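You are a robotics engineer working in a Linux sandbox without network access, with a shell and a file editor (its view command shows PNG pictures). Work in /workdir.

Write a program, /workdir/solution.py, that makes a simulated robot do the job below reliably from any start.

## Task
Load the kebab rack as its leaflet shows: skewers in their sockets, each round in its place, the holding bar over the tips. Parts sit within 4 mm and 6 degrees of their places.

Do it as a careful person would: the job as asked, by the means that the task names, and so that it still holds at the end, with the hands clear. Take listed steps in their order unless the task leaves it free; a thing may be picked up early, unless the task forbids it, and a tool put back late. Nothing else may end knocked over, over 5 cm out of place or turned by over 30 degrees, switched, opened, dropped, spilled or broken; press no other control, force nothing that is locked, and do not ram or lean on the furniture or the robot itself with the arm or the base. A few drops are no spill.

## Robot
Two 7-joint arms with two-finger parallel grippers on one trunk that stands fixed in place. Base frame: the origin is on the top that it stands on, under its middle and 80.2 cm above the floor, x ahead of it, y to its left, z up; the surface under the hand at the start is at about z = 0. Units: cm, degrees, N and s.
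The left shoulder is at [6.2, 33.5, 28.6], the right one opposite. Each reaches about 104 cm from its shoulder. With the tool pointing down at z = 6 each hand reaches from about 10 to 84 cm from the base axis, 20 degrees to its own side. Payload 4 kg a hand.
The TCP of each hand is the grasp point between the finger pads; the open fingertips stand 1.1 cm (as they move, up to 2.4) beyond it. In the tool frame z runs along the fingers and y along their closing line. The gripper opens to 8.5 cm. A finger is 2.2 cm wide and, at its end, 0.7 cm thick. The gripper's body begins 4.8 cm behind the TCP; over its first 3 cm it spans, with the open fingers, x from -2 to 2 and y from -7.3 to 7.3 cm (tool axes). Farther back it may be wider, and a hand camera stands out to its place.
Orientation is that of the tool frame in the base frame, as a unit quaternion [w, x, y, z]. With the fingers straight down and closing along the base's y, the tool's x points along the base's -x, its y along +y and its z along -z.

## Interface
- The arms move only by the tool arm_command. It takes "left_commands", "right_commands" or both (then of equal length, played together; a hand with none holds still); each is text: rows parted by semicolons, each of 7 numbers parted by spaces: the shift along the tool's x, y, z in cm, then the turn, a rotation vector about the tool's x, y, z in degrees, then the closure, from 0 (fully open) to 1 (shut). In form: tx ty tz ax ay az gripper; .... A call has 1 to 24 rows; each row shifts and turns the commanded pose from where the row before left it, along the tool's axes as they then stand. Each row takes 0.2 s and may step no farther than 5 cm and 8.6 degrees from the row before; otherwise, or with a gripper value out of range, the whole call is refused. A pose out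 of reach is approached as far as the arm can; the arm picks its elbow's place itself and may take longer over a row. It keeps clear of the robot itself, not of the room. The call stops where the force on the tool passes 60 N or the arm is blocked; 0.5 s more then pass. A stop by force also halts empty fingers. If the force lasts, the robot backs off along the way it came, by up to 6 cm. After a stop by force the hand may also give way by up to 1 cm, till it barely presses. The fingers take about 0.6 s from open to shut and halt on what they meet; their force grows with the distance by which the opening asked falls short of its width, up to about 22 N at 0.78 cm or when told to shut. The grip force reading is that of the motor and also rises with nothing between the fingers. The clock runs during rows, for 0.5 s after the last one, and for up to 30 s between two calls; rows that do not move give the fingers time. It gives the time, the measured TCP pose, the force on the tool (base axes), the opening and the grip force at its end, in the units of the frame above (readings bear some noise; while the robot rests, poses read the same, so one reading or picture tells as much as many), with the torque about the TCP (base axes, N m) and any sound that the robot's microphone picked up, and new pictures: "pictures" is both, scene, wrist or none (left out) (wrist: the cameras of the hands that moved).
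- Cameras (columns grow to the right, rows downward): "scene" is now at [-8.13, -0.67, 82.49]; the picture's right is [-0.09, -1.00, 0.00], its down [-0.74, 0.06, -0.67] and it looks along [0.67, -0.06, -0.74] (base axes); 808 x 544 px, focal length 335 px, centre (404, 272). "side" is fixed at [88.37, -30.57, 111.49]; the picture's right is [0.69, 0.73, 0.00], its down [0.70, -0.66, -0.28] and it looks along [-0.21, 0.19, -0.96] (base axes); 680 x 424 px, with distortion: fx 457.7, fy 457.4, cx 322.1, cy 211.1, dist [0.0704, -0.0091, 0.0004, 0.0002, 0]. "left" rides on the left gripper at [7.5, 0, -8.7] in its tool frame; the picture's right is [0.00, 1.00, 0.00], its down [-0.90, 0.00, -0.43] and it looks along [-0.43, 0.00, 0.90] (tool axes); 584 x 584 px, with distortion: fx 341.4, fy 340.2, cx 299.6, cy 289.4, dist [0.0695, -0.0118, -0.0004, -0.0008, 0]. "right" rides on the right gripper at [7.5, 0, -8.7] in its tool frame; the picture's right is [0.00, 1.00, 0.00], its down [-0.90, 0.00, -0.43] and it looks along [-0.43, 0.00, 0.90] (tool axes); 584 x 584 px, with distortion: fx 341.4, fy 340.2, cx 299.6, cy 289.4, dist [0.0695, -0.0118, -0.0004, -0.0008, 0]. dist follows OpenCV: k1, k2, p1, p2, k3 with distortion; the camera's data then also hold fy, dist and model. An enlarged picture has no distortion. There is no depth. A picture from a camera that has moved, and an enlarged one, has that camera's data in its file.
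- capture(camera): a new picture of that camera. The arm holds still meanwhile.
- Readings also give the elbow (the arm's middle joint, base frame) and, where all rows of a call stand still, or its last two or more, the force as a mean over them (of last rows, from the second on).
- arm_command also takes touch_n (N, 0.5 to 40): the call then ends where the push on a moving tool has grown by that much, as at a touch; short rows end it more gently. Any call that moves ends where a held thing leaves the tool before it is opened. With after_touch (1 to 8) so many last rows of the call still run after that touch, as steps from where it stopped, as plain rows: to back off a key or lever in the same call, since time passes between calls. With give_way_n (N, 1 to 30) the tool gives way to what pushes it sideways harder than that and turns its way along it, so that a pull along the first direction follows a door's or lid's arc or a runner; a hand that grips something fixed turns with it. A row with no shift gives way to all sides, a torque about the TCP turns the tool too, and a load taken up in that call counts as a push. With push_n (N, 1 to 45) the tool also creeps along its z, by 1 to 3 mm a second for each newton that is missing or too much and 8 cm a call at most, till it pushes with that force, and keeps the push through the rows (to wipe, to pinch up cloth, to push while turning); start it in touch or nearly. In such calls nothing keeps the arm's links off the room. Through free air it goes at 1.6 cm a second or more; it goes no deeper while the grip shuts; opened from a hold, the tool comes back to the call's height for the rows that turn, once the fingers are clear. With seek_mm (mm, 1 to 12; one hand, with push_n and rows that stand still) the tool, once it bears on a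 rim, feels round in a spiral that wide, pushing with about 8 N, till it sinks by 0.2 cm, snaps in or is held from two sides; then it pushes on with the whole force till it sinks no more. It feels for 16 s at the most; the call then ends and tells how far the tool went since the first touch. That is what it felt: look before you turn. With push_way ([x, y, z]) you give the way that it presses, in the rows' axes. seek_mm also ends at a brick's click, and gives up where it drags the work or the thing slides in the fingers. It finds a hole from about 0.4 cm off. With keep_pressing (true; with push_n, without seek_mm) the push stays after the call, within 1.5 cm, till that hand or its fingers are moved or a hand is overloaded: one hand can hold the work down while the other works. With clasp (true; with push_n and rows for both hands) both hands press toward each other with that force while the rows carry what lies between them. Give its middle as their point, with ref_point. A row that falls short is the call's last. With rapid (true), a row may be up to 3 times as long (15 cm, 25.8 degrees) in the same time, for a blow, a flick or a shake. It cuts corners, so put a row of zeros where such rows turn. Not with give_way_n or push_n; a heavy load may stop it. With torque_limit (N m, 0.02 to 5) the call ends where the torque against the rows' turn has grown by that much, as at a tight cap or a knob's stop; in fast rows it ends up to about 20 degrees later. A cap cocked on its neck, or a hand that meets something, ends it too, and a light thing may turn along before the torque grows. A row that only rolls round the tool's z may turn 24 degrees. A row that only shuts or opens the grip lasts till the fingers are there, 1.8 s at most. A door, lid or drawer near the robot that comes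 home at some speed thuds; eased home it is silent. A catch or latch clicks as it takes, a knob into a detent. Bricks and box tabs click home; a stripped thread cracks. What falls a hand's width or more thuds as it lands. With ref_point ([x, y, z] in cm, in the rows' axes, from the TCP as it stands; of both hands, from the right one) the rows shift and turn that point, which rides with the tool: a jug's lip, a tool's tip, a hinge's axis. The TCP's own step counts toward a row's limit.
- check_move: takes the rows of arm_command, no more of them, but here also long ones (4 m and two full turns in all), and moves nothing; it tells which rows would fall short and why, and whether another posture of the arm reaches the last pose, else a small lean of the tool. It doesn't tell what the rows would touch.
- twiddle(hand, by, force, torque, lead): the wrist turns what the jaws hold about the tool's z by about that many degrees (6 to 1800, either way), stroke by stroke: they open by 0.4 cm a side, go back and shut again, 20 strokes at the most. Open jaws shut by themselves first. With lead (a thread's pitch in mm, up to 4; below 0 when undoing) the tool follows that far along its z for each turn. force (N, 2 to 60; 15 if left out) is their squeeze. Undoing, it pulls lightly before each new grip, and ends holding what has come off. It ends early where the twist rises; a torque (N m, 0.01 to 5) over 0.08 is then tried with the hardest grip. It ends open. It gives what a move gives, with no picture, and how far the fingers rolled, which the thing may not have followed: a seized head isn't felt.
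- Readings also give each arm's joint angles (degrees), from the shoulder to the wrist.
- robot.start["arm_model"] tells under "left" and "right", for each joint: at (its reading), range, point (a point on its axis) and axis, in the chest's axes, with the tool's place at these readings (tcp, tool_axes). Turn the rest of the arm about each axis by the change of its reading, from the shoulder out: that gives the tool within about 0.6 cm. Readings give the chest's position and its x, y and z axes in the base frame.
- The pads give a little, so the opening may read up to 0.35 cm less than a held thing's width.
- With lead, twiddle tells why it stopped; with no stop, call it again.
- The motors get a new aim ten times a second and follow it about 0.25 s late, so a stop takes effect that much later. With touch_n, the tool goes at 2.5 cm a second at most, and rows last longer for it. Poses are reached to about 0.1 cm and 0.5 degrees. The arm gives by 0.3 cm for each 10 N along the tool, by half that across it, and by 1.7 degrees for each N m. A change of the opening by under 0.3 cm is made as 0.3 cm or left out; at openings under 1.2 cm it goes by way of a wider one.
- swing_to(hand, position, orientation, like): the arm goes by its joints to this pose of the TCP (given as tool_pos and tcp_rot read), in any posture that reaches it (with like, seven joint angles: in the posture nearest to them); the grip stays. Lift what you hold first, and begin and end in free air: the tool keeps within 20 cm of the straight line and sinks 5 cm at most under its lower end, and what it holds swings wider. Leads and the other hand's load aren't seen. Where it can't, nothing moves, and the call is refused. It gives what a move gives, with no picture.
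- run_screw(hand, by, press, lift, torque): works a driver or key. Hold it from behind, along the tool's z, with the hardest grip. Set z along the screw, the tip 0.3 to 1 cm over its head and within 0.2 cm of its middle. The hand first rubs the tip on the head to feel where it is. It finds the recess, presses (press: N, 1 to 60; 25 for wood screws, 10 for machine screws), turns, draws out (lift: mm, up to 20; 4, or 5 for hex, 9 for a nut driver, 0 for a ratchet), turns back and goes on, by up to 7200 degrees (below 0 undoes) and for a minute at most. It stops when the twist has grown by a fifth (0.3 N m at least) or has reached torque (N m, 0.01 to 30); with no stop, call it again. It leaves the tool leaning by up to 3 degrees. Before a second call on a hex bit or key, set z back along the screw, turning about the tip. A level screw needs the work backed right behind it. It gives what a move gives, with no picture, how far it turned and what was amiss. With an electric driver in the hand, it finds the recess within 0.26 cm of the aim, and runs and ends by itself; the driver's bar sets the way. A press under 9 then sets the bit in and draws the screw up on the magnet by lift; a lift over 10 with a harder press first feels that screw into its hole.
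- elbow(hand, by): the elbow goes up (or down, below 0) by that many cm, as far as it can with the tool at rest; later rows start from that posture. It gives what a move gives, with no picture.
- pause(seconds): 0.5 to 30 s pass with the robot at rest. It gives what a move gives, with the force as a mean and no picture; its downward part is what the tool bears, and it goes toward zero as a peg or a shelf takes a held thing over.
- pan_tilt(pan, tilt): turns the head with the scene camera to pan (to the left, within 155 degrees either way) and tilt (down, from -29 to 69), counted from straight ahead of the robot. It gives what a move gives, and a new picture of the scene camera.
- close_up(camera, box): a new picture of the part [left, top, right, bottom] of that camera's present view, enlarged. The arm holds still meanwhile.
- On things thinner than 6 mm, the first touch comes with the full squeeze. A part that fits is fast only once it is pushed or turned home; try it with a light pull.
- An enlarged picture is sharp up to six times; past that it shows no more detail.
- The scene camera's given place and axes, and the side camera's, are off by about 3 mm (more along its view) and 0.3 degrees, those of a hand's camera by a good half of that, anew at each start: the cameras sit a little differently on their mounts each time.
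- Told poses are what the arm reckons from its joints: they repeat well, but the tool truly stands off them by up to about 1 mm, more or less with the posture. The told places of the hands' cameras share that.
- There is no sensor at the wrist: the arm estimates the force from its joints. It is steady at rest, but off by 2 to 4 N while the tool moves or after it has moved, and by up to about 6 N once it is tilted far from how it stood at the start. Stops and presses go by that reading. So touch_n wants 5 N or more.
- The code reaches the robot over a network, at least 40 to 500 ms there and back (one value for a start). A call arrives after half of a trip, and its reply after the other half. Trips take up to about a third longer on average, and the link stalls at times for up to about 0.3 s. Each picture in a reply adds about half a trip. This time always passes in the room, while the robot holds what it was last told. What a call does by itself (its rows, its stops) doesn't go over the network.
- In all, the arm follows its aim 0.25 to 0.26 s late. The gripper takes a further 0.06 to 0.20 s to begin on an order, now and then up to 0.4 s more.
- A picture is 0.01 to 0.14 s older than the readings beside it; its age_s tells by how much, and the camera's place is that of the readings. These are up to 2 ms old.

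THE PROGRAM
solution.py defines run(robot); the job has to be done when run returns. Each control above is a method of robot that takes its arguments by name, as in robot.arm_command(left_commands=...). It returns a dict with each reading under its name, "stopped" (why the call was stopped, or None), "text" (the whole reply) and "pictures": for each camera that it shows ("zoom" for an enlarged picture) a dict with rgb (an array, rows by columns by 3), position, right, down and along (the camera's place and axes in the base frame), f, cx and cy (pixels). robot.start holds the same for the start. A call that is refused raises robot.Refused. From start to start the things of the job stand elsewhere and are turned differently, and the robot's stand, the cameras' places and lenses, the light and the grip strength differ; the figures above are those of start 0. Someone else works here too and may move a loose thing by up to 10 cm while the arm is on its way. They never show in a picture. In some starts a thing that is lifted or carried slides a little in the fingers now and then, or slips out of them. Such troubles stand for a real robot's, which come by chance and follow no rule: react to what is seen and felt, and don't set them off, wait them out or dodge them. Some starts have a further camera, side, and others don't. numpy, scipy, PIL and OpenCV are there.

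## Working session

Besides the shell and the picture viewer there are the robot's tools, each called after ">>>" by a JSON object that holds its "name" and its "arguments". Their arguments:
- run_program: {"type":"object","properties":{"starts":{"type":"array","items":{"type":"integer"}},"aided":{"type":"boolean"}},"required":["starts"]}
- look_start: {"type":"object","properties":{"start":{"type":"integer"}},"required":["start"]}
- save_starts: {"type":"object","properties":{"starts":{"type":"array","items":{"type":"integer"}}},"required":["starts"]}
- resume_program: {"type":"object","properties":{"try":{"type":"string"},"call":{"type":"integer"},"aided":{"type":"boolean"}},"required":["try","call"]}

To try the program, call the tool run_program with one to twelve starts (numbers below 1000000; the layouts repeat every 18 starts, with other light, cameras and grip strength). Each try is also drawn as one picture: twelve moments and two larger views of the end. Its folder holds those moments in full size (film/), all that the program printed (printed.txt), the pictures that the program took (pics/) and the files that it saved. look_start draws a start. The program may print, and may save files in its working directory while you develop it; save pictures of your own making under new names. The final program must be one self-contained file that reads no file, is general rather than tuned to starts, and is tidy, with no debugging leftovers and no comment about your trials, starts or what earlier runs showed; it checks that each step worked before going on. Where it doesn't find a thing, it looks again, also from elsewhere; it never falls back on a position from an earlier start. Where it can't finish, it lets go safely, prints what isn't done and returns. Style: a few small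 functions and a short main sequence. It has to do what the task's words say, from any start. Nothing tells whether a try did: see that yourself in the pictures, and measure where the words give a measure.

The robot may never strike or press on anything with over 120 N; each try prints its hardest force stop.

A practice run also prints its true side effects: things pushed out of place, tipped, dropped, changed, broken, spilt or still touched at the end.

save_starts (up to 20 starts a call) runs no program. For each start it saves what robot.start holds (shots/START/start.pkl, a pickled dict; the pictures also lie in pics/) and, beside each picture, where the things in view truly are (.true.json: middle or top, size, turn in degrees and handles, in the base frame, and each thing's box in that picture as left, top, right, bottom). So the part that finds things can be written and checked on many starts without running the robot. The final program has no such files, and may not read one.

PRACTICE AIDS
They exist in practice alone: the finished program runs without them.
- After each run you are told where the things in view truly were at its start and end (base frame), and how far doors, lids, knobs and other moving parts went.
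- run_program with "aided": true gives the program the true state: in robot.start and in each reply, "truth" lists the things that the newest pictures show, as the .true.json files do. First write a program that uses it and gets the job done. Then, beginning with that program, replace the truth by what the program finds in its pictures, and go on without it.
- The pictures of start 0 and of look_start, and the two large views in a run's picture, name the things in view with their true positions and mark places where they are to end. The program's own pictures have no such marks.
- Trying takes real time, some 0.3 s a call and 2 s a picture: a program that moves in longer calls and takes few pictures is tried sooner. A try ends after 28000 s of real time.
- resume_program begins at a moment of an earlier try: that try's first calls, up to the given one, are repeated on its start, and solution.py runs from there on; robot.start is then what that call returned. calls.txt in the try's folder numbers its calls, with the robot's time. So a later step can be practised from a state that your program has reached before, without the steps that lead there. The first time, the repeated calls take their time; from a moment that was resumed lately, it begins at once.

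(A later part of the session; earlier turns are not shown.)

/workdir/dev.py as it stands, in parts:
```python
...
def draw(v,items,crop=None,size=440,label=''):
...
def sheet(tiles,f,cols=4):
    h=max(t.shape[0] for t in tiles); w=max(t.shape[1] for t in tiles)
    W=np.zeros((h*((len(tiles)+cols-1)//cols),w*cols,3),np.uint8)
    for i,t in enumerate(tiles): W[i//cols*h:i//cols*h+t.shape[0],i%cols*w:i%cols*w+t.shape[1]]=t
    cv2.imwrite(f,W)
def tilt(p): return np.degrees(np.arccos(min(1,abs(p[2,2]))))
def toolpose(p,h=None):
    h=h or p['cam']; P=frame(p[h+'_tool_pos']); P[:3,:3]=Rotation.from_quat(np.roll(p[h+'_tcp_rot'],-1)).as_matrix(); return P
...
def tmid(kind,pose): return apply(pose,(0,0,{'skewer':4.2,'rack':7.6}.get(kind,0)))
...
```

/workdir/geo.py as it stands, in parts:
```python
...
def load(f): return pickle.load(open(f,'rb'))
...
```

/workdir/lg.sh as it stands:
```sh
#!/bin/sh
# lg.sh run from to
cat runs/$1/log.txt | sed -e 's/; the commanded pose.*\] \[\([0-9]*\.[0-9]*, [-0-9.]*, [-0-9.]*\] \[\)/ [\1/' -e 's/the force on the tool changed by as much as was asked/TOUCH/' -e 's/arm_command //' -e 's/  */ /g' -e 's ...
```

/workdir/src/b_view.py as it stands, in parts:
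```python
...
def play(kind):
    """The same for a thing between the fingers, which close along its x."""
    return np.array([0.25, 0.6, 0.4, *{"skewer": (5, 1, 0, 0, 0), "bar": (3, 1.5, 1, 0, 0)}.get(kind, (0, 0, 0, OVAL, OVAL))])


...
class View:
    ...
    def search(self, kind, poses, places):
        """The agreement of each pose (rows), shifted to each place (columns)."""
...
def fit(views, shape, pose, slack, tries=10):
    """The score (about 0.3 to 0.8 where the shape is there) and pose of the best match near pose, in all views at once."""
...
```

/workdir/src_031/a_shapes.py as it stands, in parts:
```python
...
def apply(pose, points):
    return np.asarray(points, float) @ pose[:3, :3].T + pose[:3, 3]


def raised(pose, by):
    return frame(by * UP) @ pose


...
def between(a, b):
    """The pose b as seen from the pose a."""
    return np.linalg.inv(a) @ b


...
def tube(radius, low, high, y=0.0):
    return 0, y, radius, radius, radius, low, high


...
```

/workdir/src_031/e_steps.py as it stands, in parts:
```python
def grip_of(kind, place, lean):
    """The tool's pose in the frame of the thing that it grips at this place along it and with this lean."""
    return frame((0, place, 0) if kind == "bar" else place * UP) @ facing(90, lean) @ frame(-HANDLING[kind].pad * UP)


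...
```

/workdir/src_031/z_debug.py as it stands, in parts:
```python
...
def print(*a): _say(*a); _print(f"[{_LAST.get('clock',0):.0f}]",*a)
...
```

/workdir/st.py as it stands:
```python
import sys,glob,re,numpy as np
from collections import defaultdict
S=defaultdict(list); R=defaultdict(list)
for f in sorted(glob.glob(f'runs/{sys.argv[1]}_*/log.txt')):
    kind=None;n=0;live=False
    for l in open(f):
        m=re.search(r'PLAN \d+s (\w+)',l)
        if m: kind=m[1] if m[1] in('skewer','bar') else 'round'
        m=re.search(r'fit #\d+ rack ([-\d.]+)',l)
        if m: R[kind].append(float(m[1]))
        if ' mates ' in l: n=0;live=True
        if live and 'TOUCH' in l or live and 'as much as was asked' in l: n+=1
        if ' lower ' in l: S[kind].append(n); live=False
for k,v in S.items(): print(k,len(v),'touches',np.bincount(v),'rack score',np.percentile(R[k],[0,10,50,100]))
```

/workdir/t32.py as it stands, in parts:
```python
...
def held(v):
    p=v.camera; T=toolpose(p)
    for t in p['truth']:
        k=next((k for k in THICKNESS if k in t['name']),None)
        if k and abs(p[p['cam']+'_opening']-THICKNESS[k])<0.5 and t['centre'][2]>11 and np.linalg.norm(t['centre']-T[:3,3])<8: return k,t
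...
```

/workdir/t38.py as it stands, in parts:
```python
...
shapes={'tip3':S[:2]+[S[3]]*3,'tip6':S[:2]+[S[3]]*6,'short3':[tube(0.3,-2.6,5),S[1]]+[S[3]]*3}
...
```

View /workdir/v/show.png

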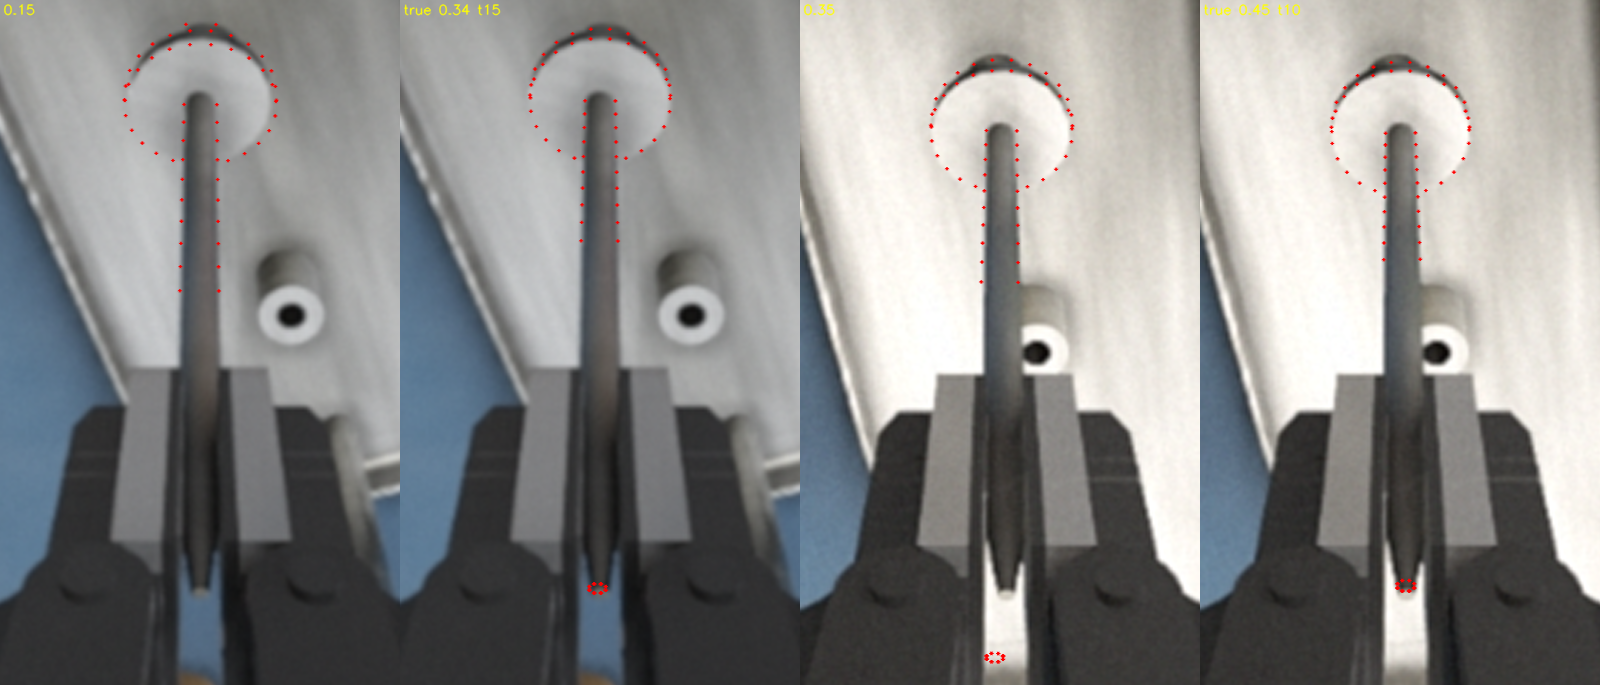

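```bash
cd /workdir && cat > t39.py <<'E'
from t38 import *
sh=shapes['short3']; cone=[tube(0.26,9.85,10.1),tube(0.2,10.2,10.45),tube(0.14,10.55,10.8)]
C=[]
for run in sorted(glob.glob('runs/031_*')+glob.glob('runs/02[4-9]_*')):
    run=run[5:]; last=None; lean=None
    if not glob.glob(f'runs/{run}/log.txt'): continue
    for l in open(f'runs/{run}/log.txt'):
        m=re.search(r'PLAN \d+s (\w+).* lean (\d+)',l)
        if m: kind,lean=m[1],int(m[2])
        m=re.search(r'fit #(\d+) skewer',l)
        if m and int(m[1])!=last and lean is not None:
            last=int(m[1]); f=f'runs/{run}/{last:03d}.pkl'
            if not glob.glob(f): continue
            p=pickle.load(open(f,'rb'))
            if p[p['cam']+'_opening']<1 and p['f']>400 and (run[:3]=='031' or lean>30): C.append((run,last-1,lean))
for run,n,lean in C[int(sys.argv[1])::2]:
    v=V(run,n); v2=V(run,n+1); T=toolpose(v.camera); h=held(v)
    if not h: continue
    L_=np.degrees(np.arcsin(T[2,0])); place=7.4
    if lean>30: place=min((3,5,7),key=lambda q:np.linalg.norm(tmid('skewer',T@np.linalg.inv(grip_of('skewer',q,L_)))-h[1]['centre']))
    pose=T@np.linalg.inv(grip_of('skewer',place,L_)); out=[]
    for name,s_,sl in (('plain',sh,[0.1,0.9,1.4,7,0.5,0,0,0]),('cone',sh+cone,[0.1,1.2,1.4,9,0.5,0,0,0])):
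        s,p=max(fit([v],s_,raised(pose,-1.5),np.array(sl),tries=50),fit([v],s_,pose,play('skewer'),tries=30),key=first)
        s2,p2=fit([v2],s_,p,play('skewer'),tries=30)
        out.append(f"{name} {s:.2f} {(tmid('skewer',p)-h[1]['centre']).round(1)} t{tilt(p):.0f} > {s2:.2f} {(tmid('skewer',p2)-h[1]['centre']).round(1)} t{tilt(p2):.0f} |")
    print(run[9:],n,f"L{L_:.0f} t{h[1]['tilt']}",*out,flush=True)
E
export OMP_NUM_THREADS=1; (python t39.py 0 > v/a.txt & python t39.py 1 > v/b.txt; wait); cat v/a.txt v/b.txt | sort | sed 's/  */ /g'
```

```text
127 21 L-55 t3 plain 0.39 [-0. 0. -0.2] t4 > 0.52 [-0. 0. -0.2] t4 | cone 0.40 [-0. 0. -0.2] t4 > 0.52 [-0. 0. -0.2] t4 |
127 32 L-55 t1 plain 0.35 [-0.1 -0.1 -0.2] t1 > 0.42 [-0.1 -0.1 -0.2] t1 | cone 0.35 [-0.1 -0.1 -0.2] t1 > 0.42 [-0.1 -0.1 -0.2] t1 |
13 18 L-55 t0 plain 0.40 [-0.1 -0.2 0. ] t1 > 0.38 [-0.1 -0.2 -0. ] t1 | cone 0.40 [-0.1 -0.2 0. ] t1 > 0.38 [-0.1 -0.2 -0. ] t1 |
13 44 L-45 t0 plain 0.32 [ 0.2 -0. 0. ] t1 > 0.40 [0.2 0. 0. ] t0 | cone 0.32 [ 0.2 -0. 0. ] t1 > 0.40 [0.2 0. 0. ] t0 |
173 11 L10 t0 plain 0.37 [0.1 0.1 0.4] t1 > 0.72 [0.1 0. 0.6] t1 | cone 0.38 [0.1 0.1 0.5] t0 > 0.71 [0.1 0. 0.6] t1 |
173 17 L10 t0 plain 0.46 [0.1 0.1 0.5] t0 > 0.67 [ 0.2 -0. 0.6] t0 | cone 0.47 [0.1 0.1 0.5] t0 > 0.68 [ 0.2 -0. 0.6] t0 |
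173 23 L10 t1 plain 0.38 [ 0.1 0.2 -0. ] t2 > 0.66 [ 0.1 -0. 0.5] t1 | cone 0.39 [0.1 0. 0.5] t1 > 0.69 [ 0.1 -0.1 0.6] t1 |
175 11 L-1 t0 plain 0.44 [ 0. -0.1 0.4] t0 > 0.65 [ 0. -0.1 0.4] t0 | cone 0.44 [ 0. -0.1 0.4] t0 > 0.64 [ 0. -0.1 0.4] t0 |
175 17 L-10 t0 plain 0.45 [-0. -0.3 0.4] t0 > 0.57 [-0. -0.3 0.4] t1 | cone 0.48 [-0. -0.3 0.4] t0 > 0.64 [-0. -0.3 0.4] t1 |
175 23 L-10 t0 plain 0.62 [-0. -0.2 0.4] t0 > 0.77 [-0. -0.3 0.5] t0 | cone 0.61 [-0. -0.2 0.4] t0 > 0.76 [-0. -0.3 0.5] t0 |
176 11 L10 t0 plain 0.33 [0.1 0. 0.1] t1 > 0.57 [ 0.1 -0. 0.2] t0 | cone 0.33 [ 0.1 0. -0. ] t0 > 0.58 [ 0.1 -0. 0.1] t0 |
176 17 L10 t0 plain 0.39 [ 0. 0.1 -0.1] t0 > 0.66 [0.1 0. 0.1] t0 | cone 0.40 [ 0.1 0.1 -0. ] t0 > 0.66 [0.1 0. 0.1] t0 |
176 23 L0 t0 plain 0.45 [ 0.1 -0.1 -0. ] t0 > 0.69 [ 0.1 -0.1 0.1] t0 | cone 0.43 [ 0.1 -0.1 -0. ] t0 > 0.70 [ 0.1 -0.1 0.1] t0 |
180 11 L10 t18 plain 0.30 [-1.7 1.3 -1.2] t3 > 0.33 [-1.2 1. -0.7] t5 | cone 0.32 [-0.5 0.4 -0.4] t12 > 0.71 [ 0.1 -0.1 0.1] t18 |
181 11 L0 t0 plain 0.46 [-0.1 0.3 0.1] t3 > 0.61 [-0.1 0.2 0.1] t3 | cone 0.40 [-0.1 0.2 0. ] t3 > 0.58 [-0.1 0.2 0.1] t3 |
181 17 L0 t0 plain 0.52 [-0.1 0.2 -0.1] t2 > 0.62 [-0.1 0.1 -0. ] t2 | cone 0.50 [-0.1 0.2 -0.1] t2 > 0.60 [-0.1 0.1 -0. ] t2 |
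181 23 L0 t5 plain 0.57 [-0.3 0.1 -0. ] t5 > 0.81 [-0.3 0.1 -0. ] t5 | cone 0.57 [-0.3 0.1 -0. ] t5 > 0.80 [-0.3 0.1 -0. ] t5 |
182 11 L-0 t0 plain 0.44 [ 0.1 0.1 -0.2] t0 > 0.59 [ 0.1 0.1 -0.2] t0 | cone 0.43 [ 0.1 0.1 -0.2] t0 > 0.59 [ 0.1 0.1 -0.2] t0 |
182 17 L-0 t0 plain 0.56 [ 0.2 0.3 -0.3] t2 > 0.62 [ 0.1 0.2 -0.1] t1 | cone 0.52 [ 0.2 0.3 -0.3] t1 > 0.58 [ 0.1 0.2 -0.1] t1 |
182 23 L-0 t0 plain 0.48 [ 0. 0.2 -0.3] t0 > 0.74 [ 0. 0.2 -0.2] t0 | cone 0.48 [ 0. 0.2 -0.3] t0 > 0.73 [ 0. 0.2 -0.3] t0 |
183 11 L0 t0 plain 0.66 [0.1 0.3 0.1] t0 > 0.82 [0. 0.2 0.2] t1 | cone 0.65 [0.1 0.3 0.1] t0 > 0.81 [0. 0.2 0.2] t1 |
183 17 L-0 t0 plain 0.55 [0. 0.2 0.1] t0 > 0.71 [0. 0.2 0.2] t0 | cone 0.55 [0. 0.2 0.1] t0 > 0.71 [0. 0.2 0.2] t0 |
183 23 L0 t0 plain 0.62 [-0.1 0.3 0.1] t0 > 0.82 [-0.1 0.3 0.1] t0 | cone 0.62 [-0.1 0.3 0.1] t0 > 0.82 [-0.1 0.3 0.1] t0 |
184 11 L0 t0 plain 0.41 [ 0.1 0.1 -0.1] t0 > 0.60 [ 0.1 0.1 -0.1] t0 | cone 0.39 [ 0.1 0.1 -0.1] t0 > 0.60 [ 0.1 0.1 -0.1] t0 |
184 17 L-0 t16 plain 0.37 [0.4 1. 2.1] t5 > 0.43 [0.3 0.8 2.6] t2 | cone 0.34 [0.4 1. 2.2] t5 > 0.40 [0.3 0.7 2.6] t2 |
184 19 L-2 t14 plain 0.33 [0.4 0.9 2.1] t1 > 0.41 [0.3 0.7 2.4] t1 | cone 0.36 [ 0.1 0.1 -0.1] t13 > 0.61 [ 0.1 0.2 -0.2] t14 |
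184 21 L0 t17 plain 0.34 [0.3 0.7 2.2] t6 > 0.38 [0.3 0.5 2.6] t4 | cone 0.32 [0.4 1. 2.2] t3 > 0.38 [0.3 0.7 2.7] t1 |
185 11 L-0 t12 plain 0.23 [-0.3 -0.8 -0.7] t7 > 0.33 [-0.2 -0.7 -1.2] t6 | cone 0.41 [-0.1 0.2 -0.3] t11 > 0.66 [-0. 0.4 -0.4] t12 |
186 11 L0 t0 plain 0.54 [-0.1 0. 0.2] t1 > 0.72 [-0.1 -0.1 0.2] t0 | cone 0.52 [-0.1 -0. 0.2] t1 > 0.72 [-0.1 -0.1 0.2] t0 |
186 17 L-0 t0 plain 0.45 [ 0.1 -0. 0.2] t0 > 0.75 [ 0.1 -0. 0.2] t0 | cone 0.47 [ 0.1 -0. 0.2] t0 > 0.75 [ 0.1 -0. 0.2] t0 |
186 23 L0 t0 plain 0.45 [-0.1 0. 0.2] t0 > 0.67 [-0. -0.1 0.2] t0 | cone 0.45 [-0.1 -0. 0.2] t0 > 0.68 [-0. -0.1 0.2] t0 |
187 11 L10 t0 plain 0.39 [-0.2 0.3 0.1] t3 > 0.53 [-0.1 -0.1 0.4] t1 | cone 0.34 [-0.1 -0.1 0.2] t0 > 0.54 [-0.1 -0.1 0.4] t1 |
187 17 L0 t0 plain 0.48 [-0. 0.1 0. ] t2 > 0.55 [-0. 0. 0.2] t2 | cone 0.47 [-0.1 0.1 -0. ] t0 > 0.70 [-0.1 0.1 0.1] t0 |
187 23 L-1 t0 plain 0.57 [-0.1 0.1 0. ] t1 > 0.77 [-0.1 0. 0.1] t1 | cone 0.57 [-0.1 0.1 0. ] t1 > 0.77 [-0.1 0. 0.1] t1 |
188 11 L0 t0 plain 0.64 [-0.1 0.1 0.1] t1 > 0.80 [-0.1 0.1 0.2] t1 | cone 0.64 [-0.1 0.1 0.1] t1 > 0.80 [-0.1 0.1 0.2] t1 |
188 35 L-46 t1 plain 0.32 [-0.2 0.6 0.3] t1 > 0.37 [-0.3 0.7 0.4] t1 | cone 0.32 [-0.2 0.6 0.3] t1 > 0.37 [-0.3 0.7 0.4] t1 |
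188 37 L-47 t6 plain 0.40 [-0.1 0.4 0.1] t6 > 0.38 [-0.1 0.5 0.2] t6 | cone 0.40 [-0.1 0.4 0.1] t6 > 0.38 [-0.1 0.5 0.2] t6 |
188 39 L-53 t4 plain 0.25 [-0.2 0.7 0.1] t9 > 0.32 [ 0.1 0.1 -0. ] t9 | cone 0.28 [-0.4 1.1 0.1] t9 > 0.32 [ 0.1 0.1 -0. ] t9 |
188 44 L-45 t0 plain 0.28 [-0.1 0.5 0.2] t1 > 0.31 [-0.1 0.5 0.2] t1 | cone 0.28 [-0.1 0.5 0.2] t1 > 0.31 [-0.1 0.5 0.2] t1 |
188 50 L-0 t0 plain 0.61 [-0.1 0.1 0.1] t1 > 0.75 [-0.1 0.1 0.1] t0 | cone 0.56 [-0.1 0.1 0.2] t0 > 0.74 [-0.1 0.1 0.1] t1 |
35 18 L-55 t8 plain 0.39 [ 0.1 0. -0.1] t8 > 0.47 [ 0.2 -0. -0. ] t8 | cone 0.39 [ 0.1 -0. -0.1] t8 > 0.48 [ 0.1 -0. -0. ] t8 |
```

```bash
cd /workdir && export OMP_NUM_THREADS=1; sh lg.sh 031_start188 0 520 | grep -v "^\[[0-9|]*\] ! " | sed -n '8,60p' | cut -c1-170; python - <<'E'
from t38 import *
T=[]; sh=shapes['short3']
for run,n in (('031_start188',35),('031_start188',44),('024_start13',18)):
    v=V(run,n+1); Tl=toolpose(v.camera); h=held(v); L_=np.degrees(np.arcsin(Tl[2,0]))
    place=min((3,5,7),key=lambda q:np.linalg.norm(tmid('skewer',Tl@np.linalg.inv(grip_of('skewer',q,L_)))-h[1]['centre']))
    pose=Tl@np.linalg.inv(grip_of('skewer',place,L_))
    s,p=fit([v],sh,pose,play('skewer'),tries=30); print(place,between(pose,p)[:3,3],apply(np.linalg.inv(pose),h[1]['centre']))
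    T.append(draw(v,[(sh,p)],size=500,label=f'{s:.2f}',crop=(0,0,v.size.max(),v.size.max())))
sheet(T,'v/show.png',3)
E
```

```text
[90|23] fit #12 skewer 0.60 moved [0.08 -0.02 0.03] tilt 0.6 err [-0.09 0.12 0.13] truetilt 0
[90|23] fit #12 rack 0.34 moved [0.03 -0.02 -0.08] tilt 0.0 err [-0.06 0.08 0.28] truetilt 0 yawerr -0.1
[90|23] fit #12 mates 0.37 moved [0. -0.02 -0. ] tilt 0.0 
[98|27] lower True off [0.02 0.05 0.12] F [0.0, -0.1, 0.9] open 0.6 J [22. 48. -11. 68. 8. 65. 67.]
[100|30] fit #13 skewer 0.29 moved [0.01 0.08 -0.34] tilt 0.0 err [-0.05 0.16 -0.06] truetilt 0
[100|30] DONE skewer
[100|30] PLAN 4s skewer [67.47 43.1 3.72] left lean 0 h 90 t 0 -> 270 [0. -0. 4.2] drop 0.0 
[114|35] locate #15 4s skewer 0.52 [67.59 43.06 3.68] tilt 0 err [0.09 0.06 0.08] truetilt 0
[123|38] fit #16 skewer 0.49 moved [0.02 0.02 0.05] tilt 0.0 err [0.11 0.08 0.13] truetilt 0
[132|41] Trying again: the skewer has left the fingers.
[146|48] fit #18 skewer 0.03 moved [0.01 0.51 0.09] tilt 0.0 err [-2.72 -0.53 6.08] truetilt 97
[155|52] spot #20 skewer 42s 0.33[26.4 2.4]t83
[155|52] survey 44s 12 of 12
[155|52] PLAN 6s skewer [26.44 2.4 2.72] NONE
[189|56] locate #22 4s skewer 0.15 [28.45 3.68 1.64] tilt 80 err [-30.65 1.77 -6.01] truetilt 0
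[189|56] Trying again: the skewer is not where it was.
[212|63] spot #24 skewer 31s 0.28[33. 4.7]t88
[212|63] survey 33s 12 of 12
[212|63] PLAN 6s skewer [33.04 4.69 1.98] NONE
[247|67] locate #26 4s skewer 0.28 [36.06 4.77 1.89] tilt 83 err [-22.71 2.93 -7. ] truetilt 0
[247|67] Trying again: the skewer is out of reach.
[259|71] spot #28 skewer 46s 0.53[62.3 18.2]t83*
[259|71] survey 47s 12 of 12
[259|71] PLAN 126s skewer [62.28 18.18 2.89] left lean 90 h 76 t 7 -> 270 [13.26 1.49 2.29] drop 0.0 PUT DOWN
[299|76] locate #30 7s skewer 0.40 [62.32 18.24 3.1 ] tilt 83 err [0.01 0.09 0.31] truetilt 97
[311|79] fit #31 skewer 0.38 moved [0.05 -0.11 0.03] tilt 83.3 err [0.03 0.07 0.2 ] truetilt 97
[328|87] PLAN 2s skewer [71.86 14.53 2.51] left lean 45 h 270 t 52 -> 120 [0. -0. 4.2] drop 0.0 
[335|91] locate #33 4s skewer 0.29 [71.13 14.71 2.44] tilt 83 err [0.18 0.06 0.05] truetilt 96
[344|94] fit #34 skewer 0.28 moved [0.37 0.17 0.04] tilt 83.3 err [-0. 0.14 0.21] truetilt 96
[358|100] fit #36 skewer 0.40 moved [-0.02 0.83 0.36] tilt 1.0 err [-0.26 0.69 0.26] truetilt 1
[358|100] fit #36 skewer 0.40 moved [-0.02 0.87 0.37] tilt 1.1 err [-0.28 0.71 0.28] truetilt 1
[358|100] fit #36 rack 0.29 moved [0.16 0. -0.01] tilt 0.0 err [0.06 0.17 0.09] truetilt 0 yawerr -0.3
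[358|100] fit #36 mates 0.41 moved [-0.01 0.01 -0. ] tilt 0.0 
[384|122] lower False off [0.08 0.16 3.14] F [1.4, 1.0, -1.6] open 0.6 J [13. 42. 21. 115. -95. 53. -37.]
[387|126] fit #38 skewer 0.45 moved [0.01 0.12 0.02] tilt 6.4 err [-0.2 0.63 0.24] truetilt 6
[387|126] fit #38 skewer 0.44 moved [0.02 0.15 0.04] tilt 6.5 err [-0.22 0.66 0.25] truetilt 6
[387|126] fit #38 rack 0.35 moved [0.01 0.02 -0.02] tilt 0.0 err [0.07 0.19 0.07] truetilt 0 yawerr -0.3
[387|126] fit #38 mates 0.45 moved [-0.01 0.01 -0. ] tilt 0.0 
[415|148] lower False off [0.11 0.18 2.1 ] F [-0.5, 2.0, -2.7] open 0.6 J [7. 47. 17. 117. -102. 59. -24.]
[418|152] fit #40 skewer 0.33 moved [-0.08 -0.14 -0.11] tilt 8.6 err [-0.01 0.17 -0. ] truetilt 4
[418|152] fit #40 skewer 0.27 moved [-0.04 -0.73 -0.19] tilt 7.7 err [0.24 -0.29 -0.08] truetilt 4
[418|152] fit #40 rack 0.30 moved [-0.05 -0.03 0.01] tilt 0.0 err [0.03 0.17 0.08] truetilt 0 yawerr -0.3
[418|152] fit #40 mates 0.47 moved [-0.01 0.01 -0. ] tilt 0.0 
[447|174] lower False off [0.03 0.45 3.09] F [0.2, 1.5, -3.1] open 0.6 J [0. 50. 13. 120. -106. 67. -15.]
[449|175] Trying again: the skewer does not sit in its place.
[470|181] PLAN 2s skewer [71.74 19.47 2.43] left lean 45 h 270 t 52 -> 120 [0. 0. 4.2] drop 0.0 
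[477|185] locate #42 3s skewer 0.26 [72.1 19.53 2.22] tilt 83 err [-0.02 0. -0.17] truetilt 96
[485|188] fit #43 skewer 0.35 moved [0.01 0.09 0.05] tilt 83.3 err [-0.16 0.16 0.24] truetilt 96
[499|194] fit #45 skewer 0.34 moved [0.06 0.24 0.1 ] tilt 0.3 err [-0.07 0.42 0.16] truetilt 0
[499|194] fit #45 skewer 0.32 moved [0.06 0.14 0.07] tilt 0.2 err [-0.04 0.36 0.12] truetilt 0
[499|194] fit #45 rack 0.30 moved [0.16 0.02 0.02] tilt 0.0 err [0.05 0.15 0.09] truetilt 0 yawerr -0.3
[499|194] fit #45 mates 0.37 moved [-0.01 0.01 0. ] tilt 0.0 
[509|201] lower True off [-0. 0.13 0.12] F [0.9, 2.8, -1.4] open 0.6 J [18. 47. 28. 115. -99. 57. -35.]
3 [ 0.15 -0.53  0.5 ] [ 0.04 -1.44  4.4 ]
3 [ 0.08 -0.33  0.09] [-0.06 -1.13  4.18]
3 [-0.1  -0.24  0.23] [ 0.02 -0.12  4.42]
```

View /workdir/v/show.png

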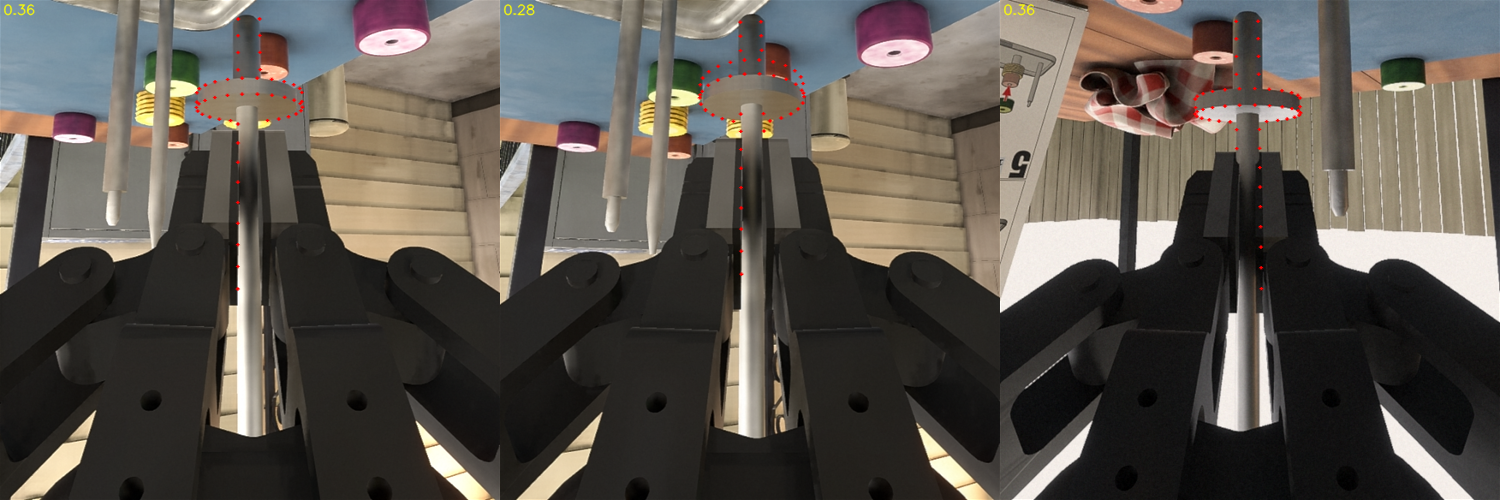

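```bash
cd /workdir && python st.py 031; for r in 173 176 182 183 186 187; do echo == $r; sh lg.sh 031_start$r 0 9999 | awk '/fit #[0-9]* (corn|onion|zucchini|sausage) .*truetilt ([5-9]|1[0-9]|16[0-9]|17[0-5])$/{c=9} c>0{print; c--}' | cut -c1-140 | grep -v "rack\|mates\|hole\|locate\|PLAN"; done | head -90
```

```text
skewer 33 touches [25  1  1  0  0  0  0  6] rack score [0.25  0.304 0.42  0.55 ]
round 73 touches [59  3  4  2  2  0  0  3] rack score [0.07 0.17 0.32 0.5 ]
bar 7 touches [6 0 1] rack score [0.2   0.212 0.22  0.24 ]
== 173
[308|127] fit #42 zucchini 0.68 moved [-0.2 0.11 -0.45] tilt 0.4 err [0.17 0.22 0.32] truetilt 8
[308|127] fit #42 zucchini 0.69 moved [-0.2 0.11 -0.45] tilt 0.4 err [0.17 0.22 0.32] truetilt 8
[314|130] ! left stopped in row 6 (left hand): TOUCH [58.57, 0.63, 19.13] [-1.6, -0.6, 0.6] open 4.05 [9. 43. -21. 74. -11. 55. 72.]
[317|133] ! left stopped in row 5 (left hand): TOUCH [58.55, 0.39, 19.16] [0.1, -0.8, 1.7] open 4.05 [9. 43. -21. 74. -11. 56. 72.]
[325|137] lower True off [-0.18 -0.27 2.23] F [2.6, -1.2, 3.3] open 4.05 J [8. 49. -22. 80. -10. 44. 76.]
[329|140] fit #43 zucchini 0.53 moved [0.07 -0.08 0.24] tilt 0.0 err [0.05 0.02 0.83] truetilt 0
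[329|140] DONE zucchini
[536|240] fit #72 sausage 0.37 moved [-0.07 0.01 -0.13] tilt 0.1 err [-0.18 -0.22 0.01] truetilt 9
[536|240] fit #72 sausage 0.47 moved [-0.05 -0.04 -0.35] tilt 0.1 err [-0.17 -0.27 -0.21] truetilt 9
[543|243] ! right stopped in row 9 (right hand): TOUCH [58.54, -7.69, 18.58] [1.0, 0.0, 3.8] open 3.47 [-10. 43. -42. 84. 7. 48. 55.]
[547|246] ! right stopped in row 8 (right hand): TOUCH [58.62, -7.37, 18.6] [1.1, -1.3, 4.5] open 3.47 [-9. 43. -41. 83. 7. 48. 55.]
[554|250] lower True off [-0.09 -0.27 0.55] F [-0.2, -0.4, 6.0] open 3.4 J [-9. 47. -40. 87. 9. 42. 56.]
[557|253] fit #73 sausage 0.53 moved [-0.01 0.03 0.19] tilt 0.0 err [-0.06 -0.13 0.17] truetilt 0
[557|253] DONE sausage
== 176
[494|229] fit #73 zucchini 0.62 moved [0.12 -0.05 -0.4 ] tilt 0.2 err [-0.3 0.04 -0.09] truetilt 10
[494|229] fit #73 zucchini 0.63 moved [0.12 -0.05 -0.4 ] tilt 0.2 err [-0.3 0.04 -0.09] truetilt 10
[499|232] ! right stopped in row 7 (right hand): TOUCH [58.4, -13.66, 18.81] [-0.2, -0.2, 1.3] open 3.97 [51. 39. 38. 84. -9. 56. -57.]
[503|235] ! right stopped in row 7 (right hand): TOUCH [58.6, -13.87, 18.84] [-1.3, 1.3, 1.3] open 3.97 [50. 38. 38. 84. -9. 56. -56.]
[507|238] ! right stopped in row 8 (right hand): TOUCH [58.11, -13.49, 18.73] [-0.5, 1.3, -0.7] open 3.97 [51. 38. 37. 84. -9. 56. -57.]
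[511|241] ! right stopped in row 7 (right hand): TOUCH [58.63, -13.51, 18.84] [-0.4, 0.7, -0.6] open 3.97 [50. 38. 37. 83. -9. 56. -57.]
[518|245] lower True off [0.25 -0.12 0.12] F [-0.6, 0.9, -0.3] open 3.92 J [50. 42. 35. 88. -10. 48. -57.]
== 182
[700|293] fit #83 onion 0.58 moved [-0.32 0. 0.08] tilt 0.3 err [-0.35 -0.19 0.02] truetilt 9
[700|293] fit #83 onion 0.60 moved [-0.32 0. 0.08] tilt 0.3 err [-0.35 -0.19 0.02] truetilt 9
[707|296] ! right stopped in row 8 (right hand): TOUCH [53.78, 4.21, 18.75] [0.2, 0.6, 0.3] open 4.28 [16. 42. -18. 75. -14. 56. 78.]
[712|299] ! right stopped in row 7 (right hand): TOUCH [53.7, 4.53, 18.74] [-0.2, 0.3, -1.1] open 4.28 [16. 42. -18. 75. -14. 57. 78.]
[716|302] ! right stopped in row 7 (right hand): TOUCH [53.81, 3.95, 18.75] [-0.3, 0.8, -0.2] open 4.28 [16. 42. -18. 75. -14. 57. 78.]
[723|306] ! right stopped in row 4 (right hand): TOUCH [53.45, 4.38, 16.33] [-2.4, 0.5, -1.7] open 4.28 [16. 44. -19. 77. -14. 53. 78.]
[723|306] lower True off [-0.25 0.23 3.52] F [-2.4, 0.5, -1.7] open 4.28 J [16. 44. -19. 77. -14. 53. 78.]
== 183
[428|165] fit #53 zucchini 0.60 moved [-0.13 -0.18 -0.62] tilt 0.0 err [0.1 -0.57 -0.39] truetilt 10
[428|165] fit #53 zucchini 0.61 moved [-0.13 -0.18 -0.62] tilt 0.0 err [0.1 -0.57 -0.39] truetilt 10
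[478|177] survey 30s 8 of 8
[564|215] fit #68 sausage 0.52 moved [-0.19 -0.09 -0.3 ] tilt 0.2 err [-0.12 -0.4 -0.15] truetilt 7
[564|215] fit #68 sausage 0.52 moved [-0.2 -0.09 -0.29] tilt 0.2 err [-0.12 -0.4 -0.15] truetilt 7
[570|218] ! right stopped in row 7 (right hand): TOUCH [53.6, -9.11, 18.56] [1.2, 0.0, 0.0] open 3.32 [-21. 48. -62. 90. 24. 52. 51.]
[574|221] ! right stopped in row 7 (right hand): TOUCH [53.61, -8.81, 18.6] [0.9, -0.7, 0.0] open 3.32 [-21. 48. -62. 90. 24. 51. 50.]
[578|224] ! right stopped in row 7 (right hand): TOUCH [53.51, -9.4, 18.53] [1.7, -0.3, 1.0] open 3.32 [-21. 48. -62. 90. 24. 51. 51.]
[582|227] ! right stopped in row 7 (right hand): TOUCH [53.28, -9.01, 18.54] [0.9, -0.7, 1.1] open 3.32 [-21. 47. -61. 91. 23. 51. 51.]
[586|230] ! right stopped in row 7 (right hand): TOUCH [53.8, -9.31, 18.56] [1.2, -1.4, 0.2] open 3.32 [-21. 48. -61. 90. 23. 51. 51.]
[776|327] fit #91 zucchini 0.56 moved [-0.02 -0.18 -0.31] tilt 0.2 err [0.04 -0.53 -0.29] truetilt 8
[776|327] fit #91 zucchini 0.57 moved [-0.02 -0.18 -0.31] tilt 0.2 err [0.04 -0.53 -0.29] truetilt 8
[782|330] ! right stopped in row 8 (right hand): TOUCH [53.51, -9.33, 18.51] [1.8, 0.5, 1.4] open 3.88 [-13. 44. -54. 87. 23. 56. 49.]
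[786|333] ! right stopped in row 8 (right hand): TOUCH [53.55, -9.11, 18.56] [1.3, -0.6, 0.7] open 3.88 [-13. 44. -53. 87. 23. 56. 49.]
[791|336] ! right stopped in row 8 (right hand): TOUCH [53.51, -9.64, 18.47] [1.6, -1.4, 1.1] open 3.88 [-14. 43. -53. 88. 23. 56. 50.]
[795|339] ! right stopped in row 8 (right hand): TOUCH [53.24, -9.2, 18.54] [1.6, -0.4, 0.8] open 3.88 [-12. 43. -53. 87. 22. 56. 49.]
[799|342] ! right stopped in row 8 (right hand): TOUCH [53.79, -9.41, 18.5] [1.3, -0.6, 0.9] open 3.88 [-12. 44. -53. 86. 22. 57. 50.]
[842|366] fit #96 zucchini 0.61 moved [-0.05 0.09 -0.33] tilt 0.5 err [-0.05 0.13 -0.12] truetilt 6
[842|366] fit #96 zucchini 0.61 moved [-0.05 0.09 -0.33] tilt 0.5 err [-0.05 0.13 -0.12] truetilt 6
[851|370] lower True off [0.09 0.02 0.1 ] F [1.2, 0.7, 0.6] open 3.88 J [49. 41. 13. 88. 21. 54. -103.]
[853|373] fit #97 zucchini 0.54 moved [0.02 -0.07 0.08] tilt 0.0 err [0.07 0. 0.41] truetilt 0
[853|373] DONE zucchini
== 186
[469|209] fit #70 corn 0.41 moved [-0.02 -0.07 -0.42] tilt 0.2 err [0.07 -0.07 -0.27] truetilt 7
[469|209] fit #70 corn 0.43 moved [-0.02 -0.07 -0.42] tilt 0.2 err [0.07 -0.07 -0.27] truetilt 7
[479|213] lower True off [0.08 -0.02 0.21] F [3.0, 0.7, 3.4] open 4.45 J [17. 56. -37. 73. 25. 38. 19.]
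[482|216] fit #71 corn 0.50 moved [-0.01 0.06 0.22] tilt 0.0 err [-0.03 0.09 0.26] truetilt 0
[482|216] DONE corn
[595|274] fit #88 sausage 0.28 moved [-0.11 0.08 0.13] tilt 0.5 err [-0.15 -0. 0.24] truetilt 8
[595|274] fit #88 sausage 0.28 moved [-0.11 0.08 0.13] tilt 0.5 err [-0.15 -0. 0.24] truetilt 8
[602|278] ! right stopped in row 4 (right hand): TOUCH [58.42, 12.34, 15.91] [0.7, -1.5, -3.4] open 3.31 [17. 55. -35. 60. 9. 55. 50.]
[602|278] lower True off [-0.04 0.05 3.56] F [0.7, -1.5, -3.4] open 3.31 J [17. 55. -35. 60. 9. 55. 50.]
[605|281] fit #89 sausage 0.48 moved [0.14 0.14 0.11] tilt 0.0 err [-0.03 0.03 0.21] truetilt 0
[605|281] DONE sausage
== 187
[438|149] fit #51 zucchini 0.51 moved [0.05 -0.18 -0.81] tilt 0.3 err [0.19 -0.42 -0.26] truetilt 13
[438|149] fit #51 zucchini 0.53 moved [0.05 -0.18 -0.81] tilt 0.3 err [0.19 -0.42 -0.26] truetilt 13
[446|152] ! right stopped in row 8 (right hand): TOUCH [53.58, 4.55, 19.0] [2.4, 1.4, 2.3] open 4.13 [19. 44. -13. 69. -18. 65. 88.]
[451|155] ! right stopped in row 7 (right hand): TOUCH [53.42, 4.82, 18.99] [1.8, 2.1, 2.2] open 4.1 [20. 44. -13. 69. -18. 64. 88.]
[460|159] ! right stopped in row 5 (right hand): TOUCH [53.45, 4.21, 16.6] [0.5, 1.4, 2.5] open 4.1 [18. 45. -14. 72. -18. 61. 90.]
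[460|159] lower True off [-0.1 -0.24 8.22] F [0.5, 1.4, 2.5] open 4.1 J [18. 45. -14. 72. -18. 61. 90.]
[463|162] fit #52 zucchini 0.47 moved [0.45 -0.09 0.34] tilt 0.0 err [0.24 -0.22 0.4 ] truetilt 0
```

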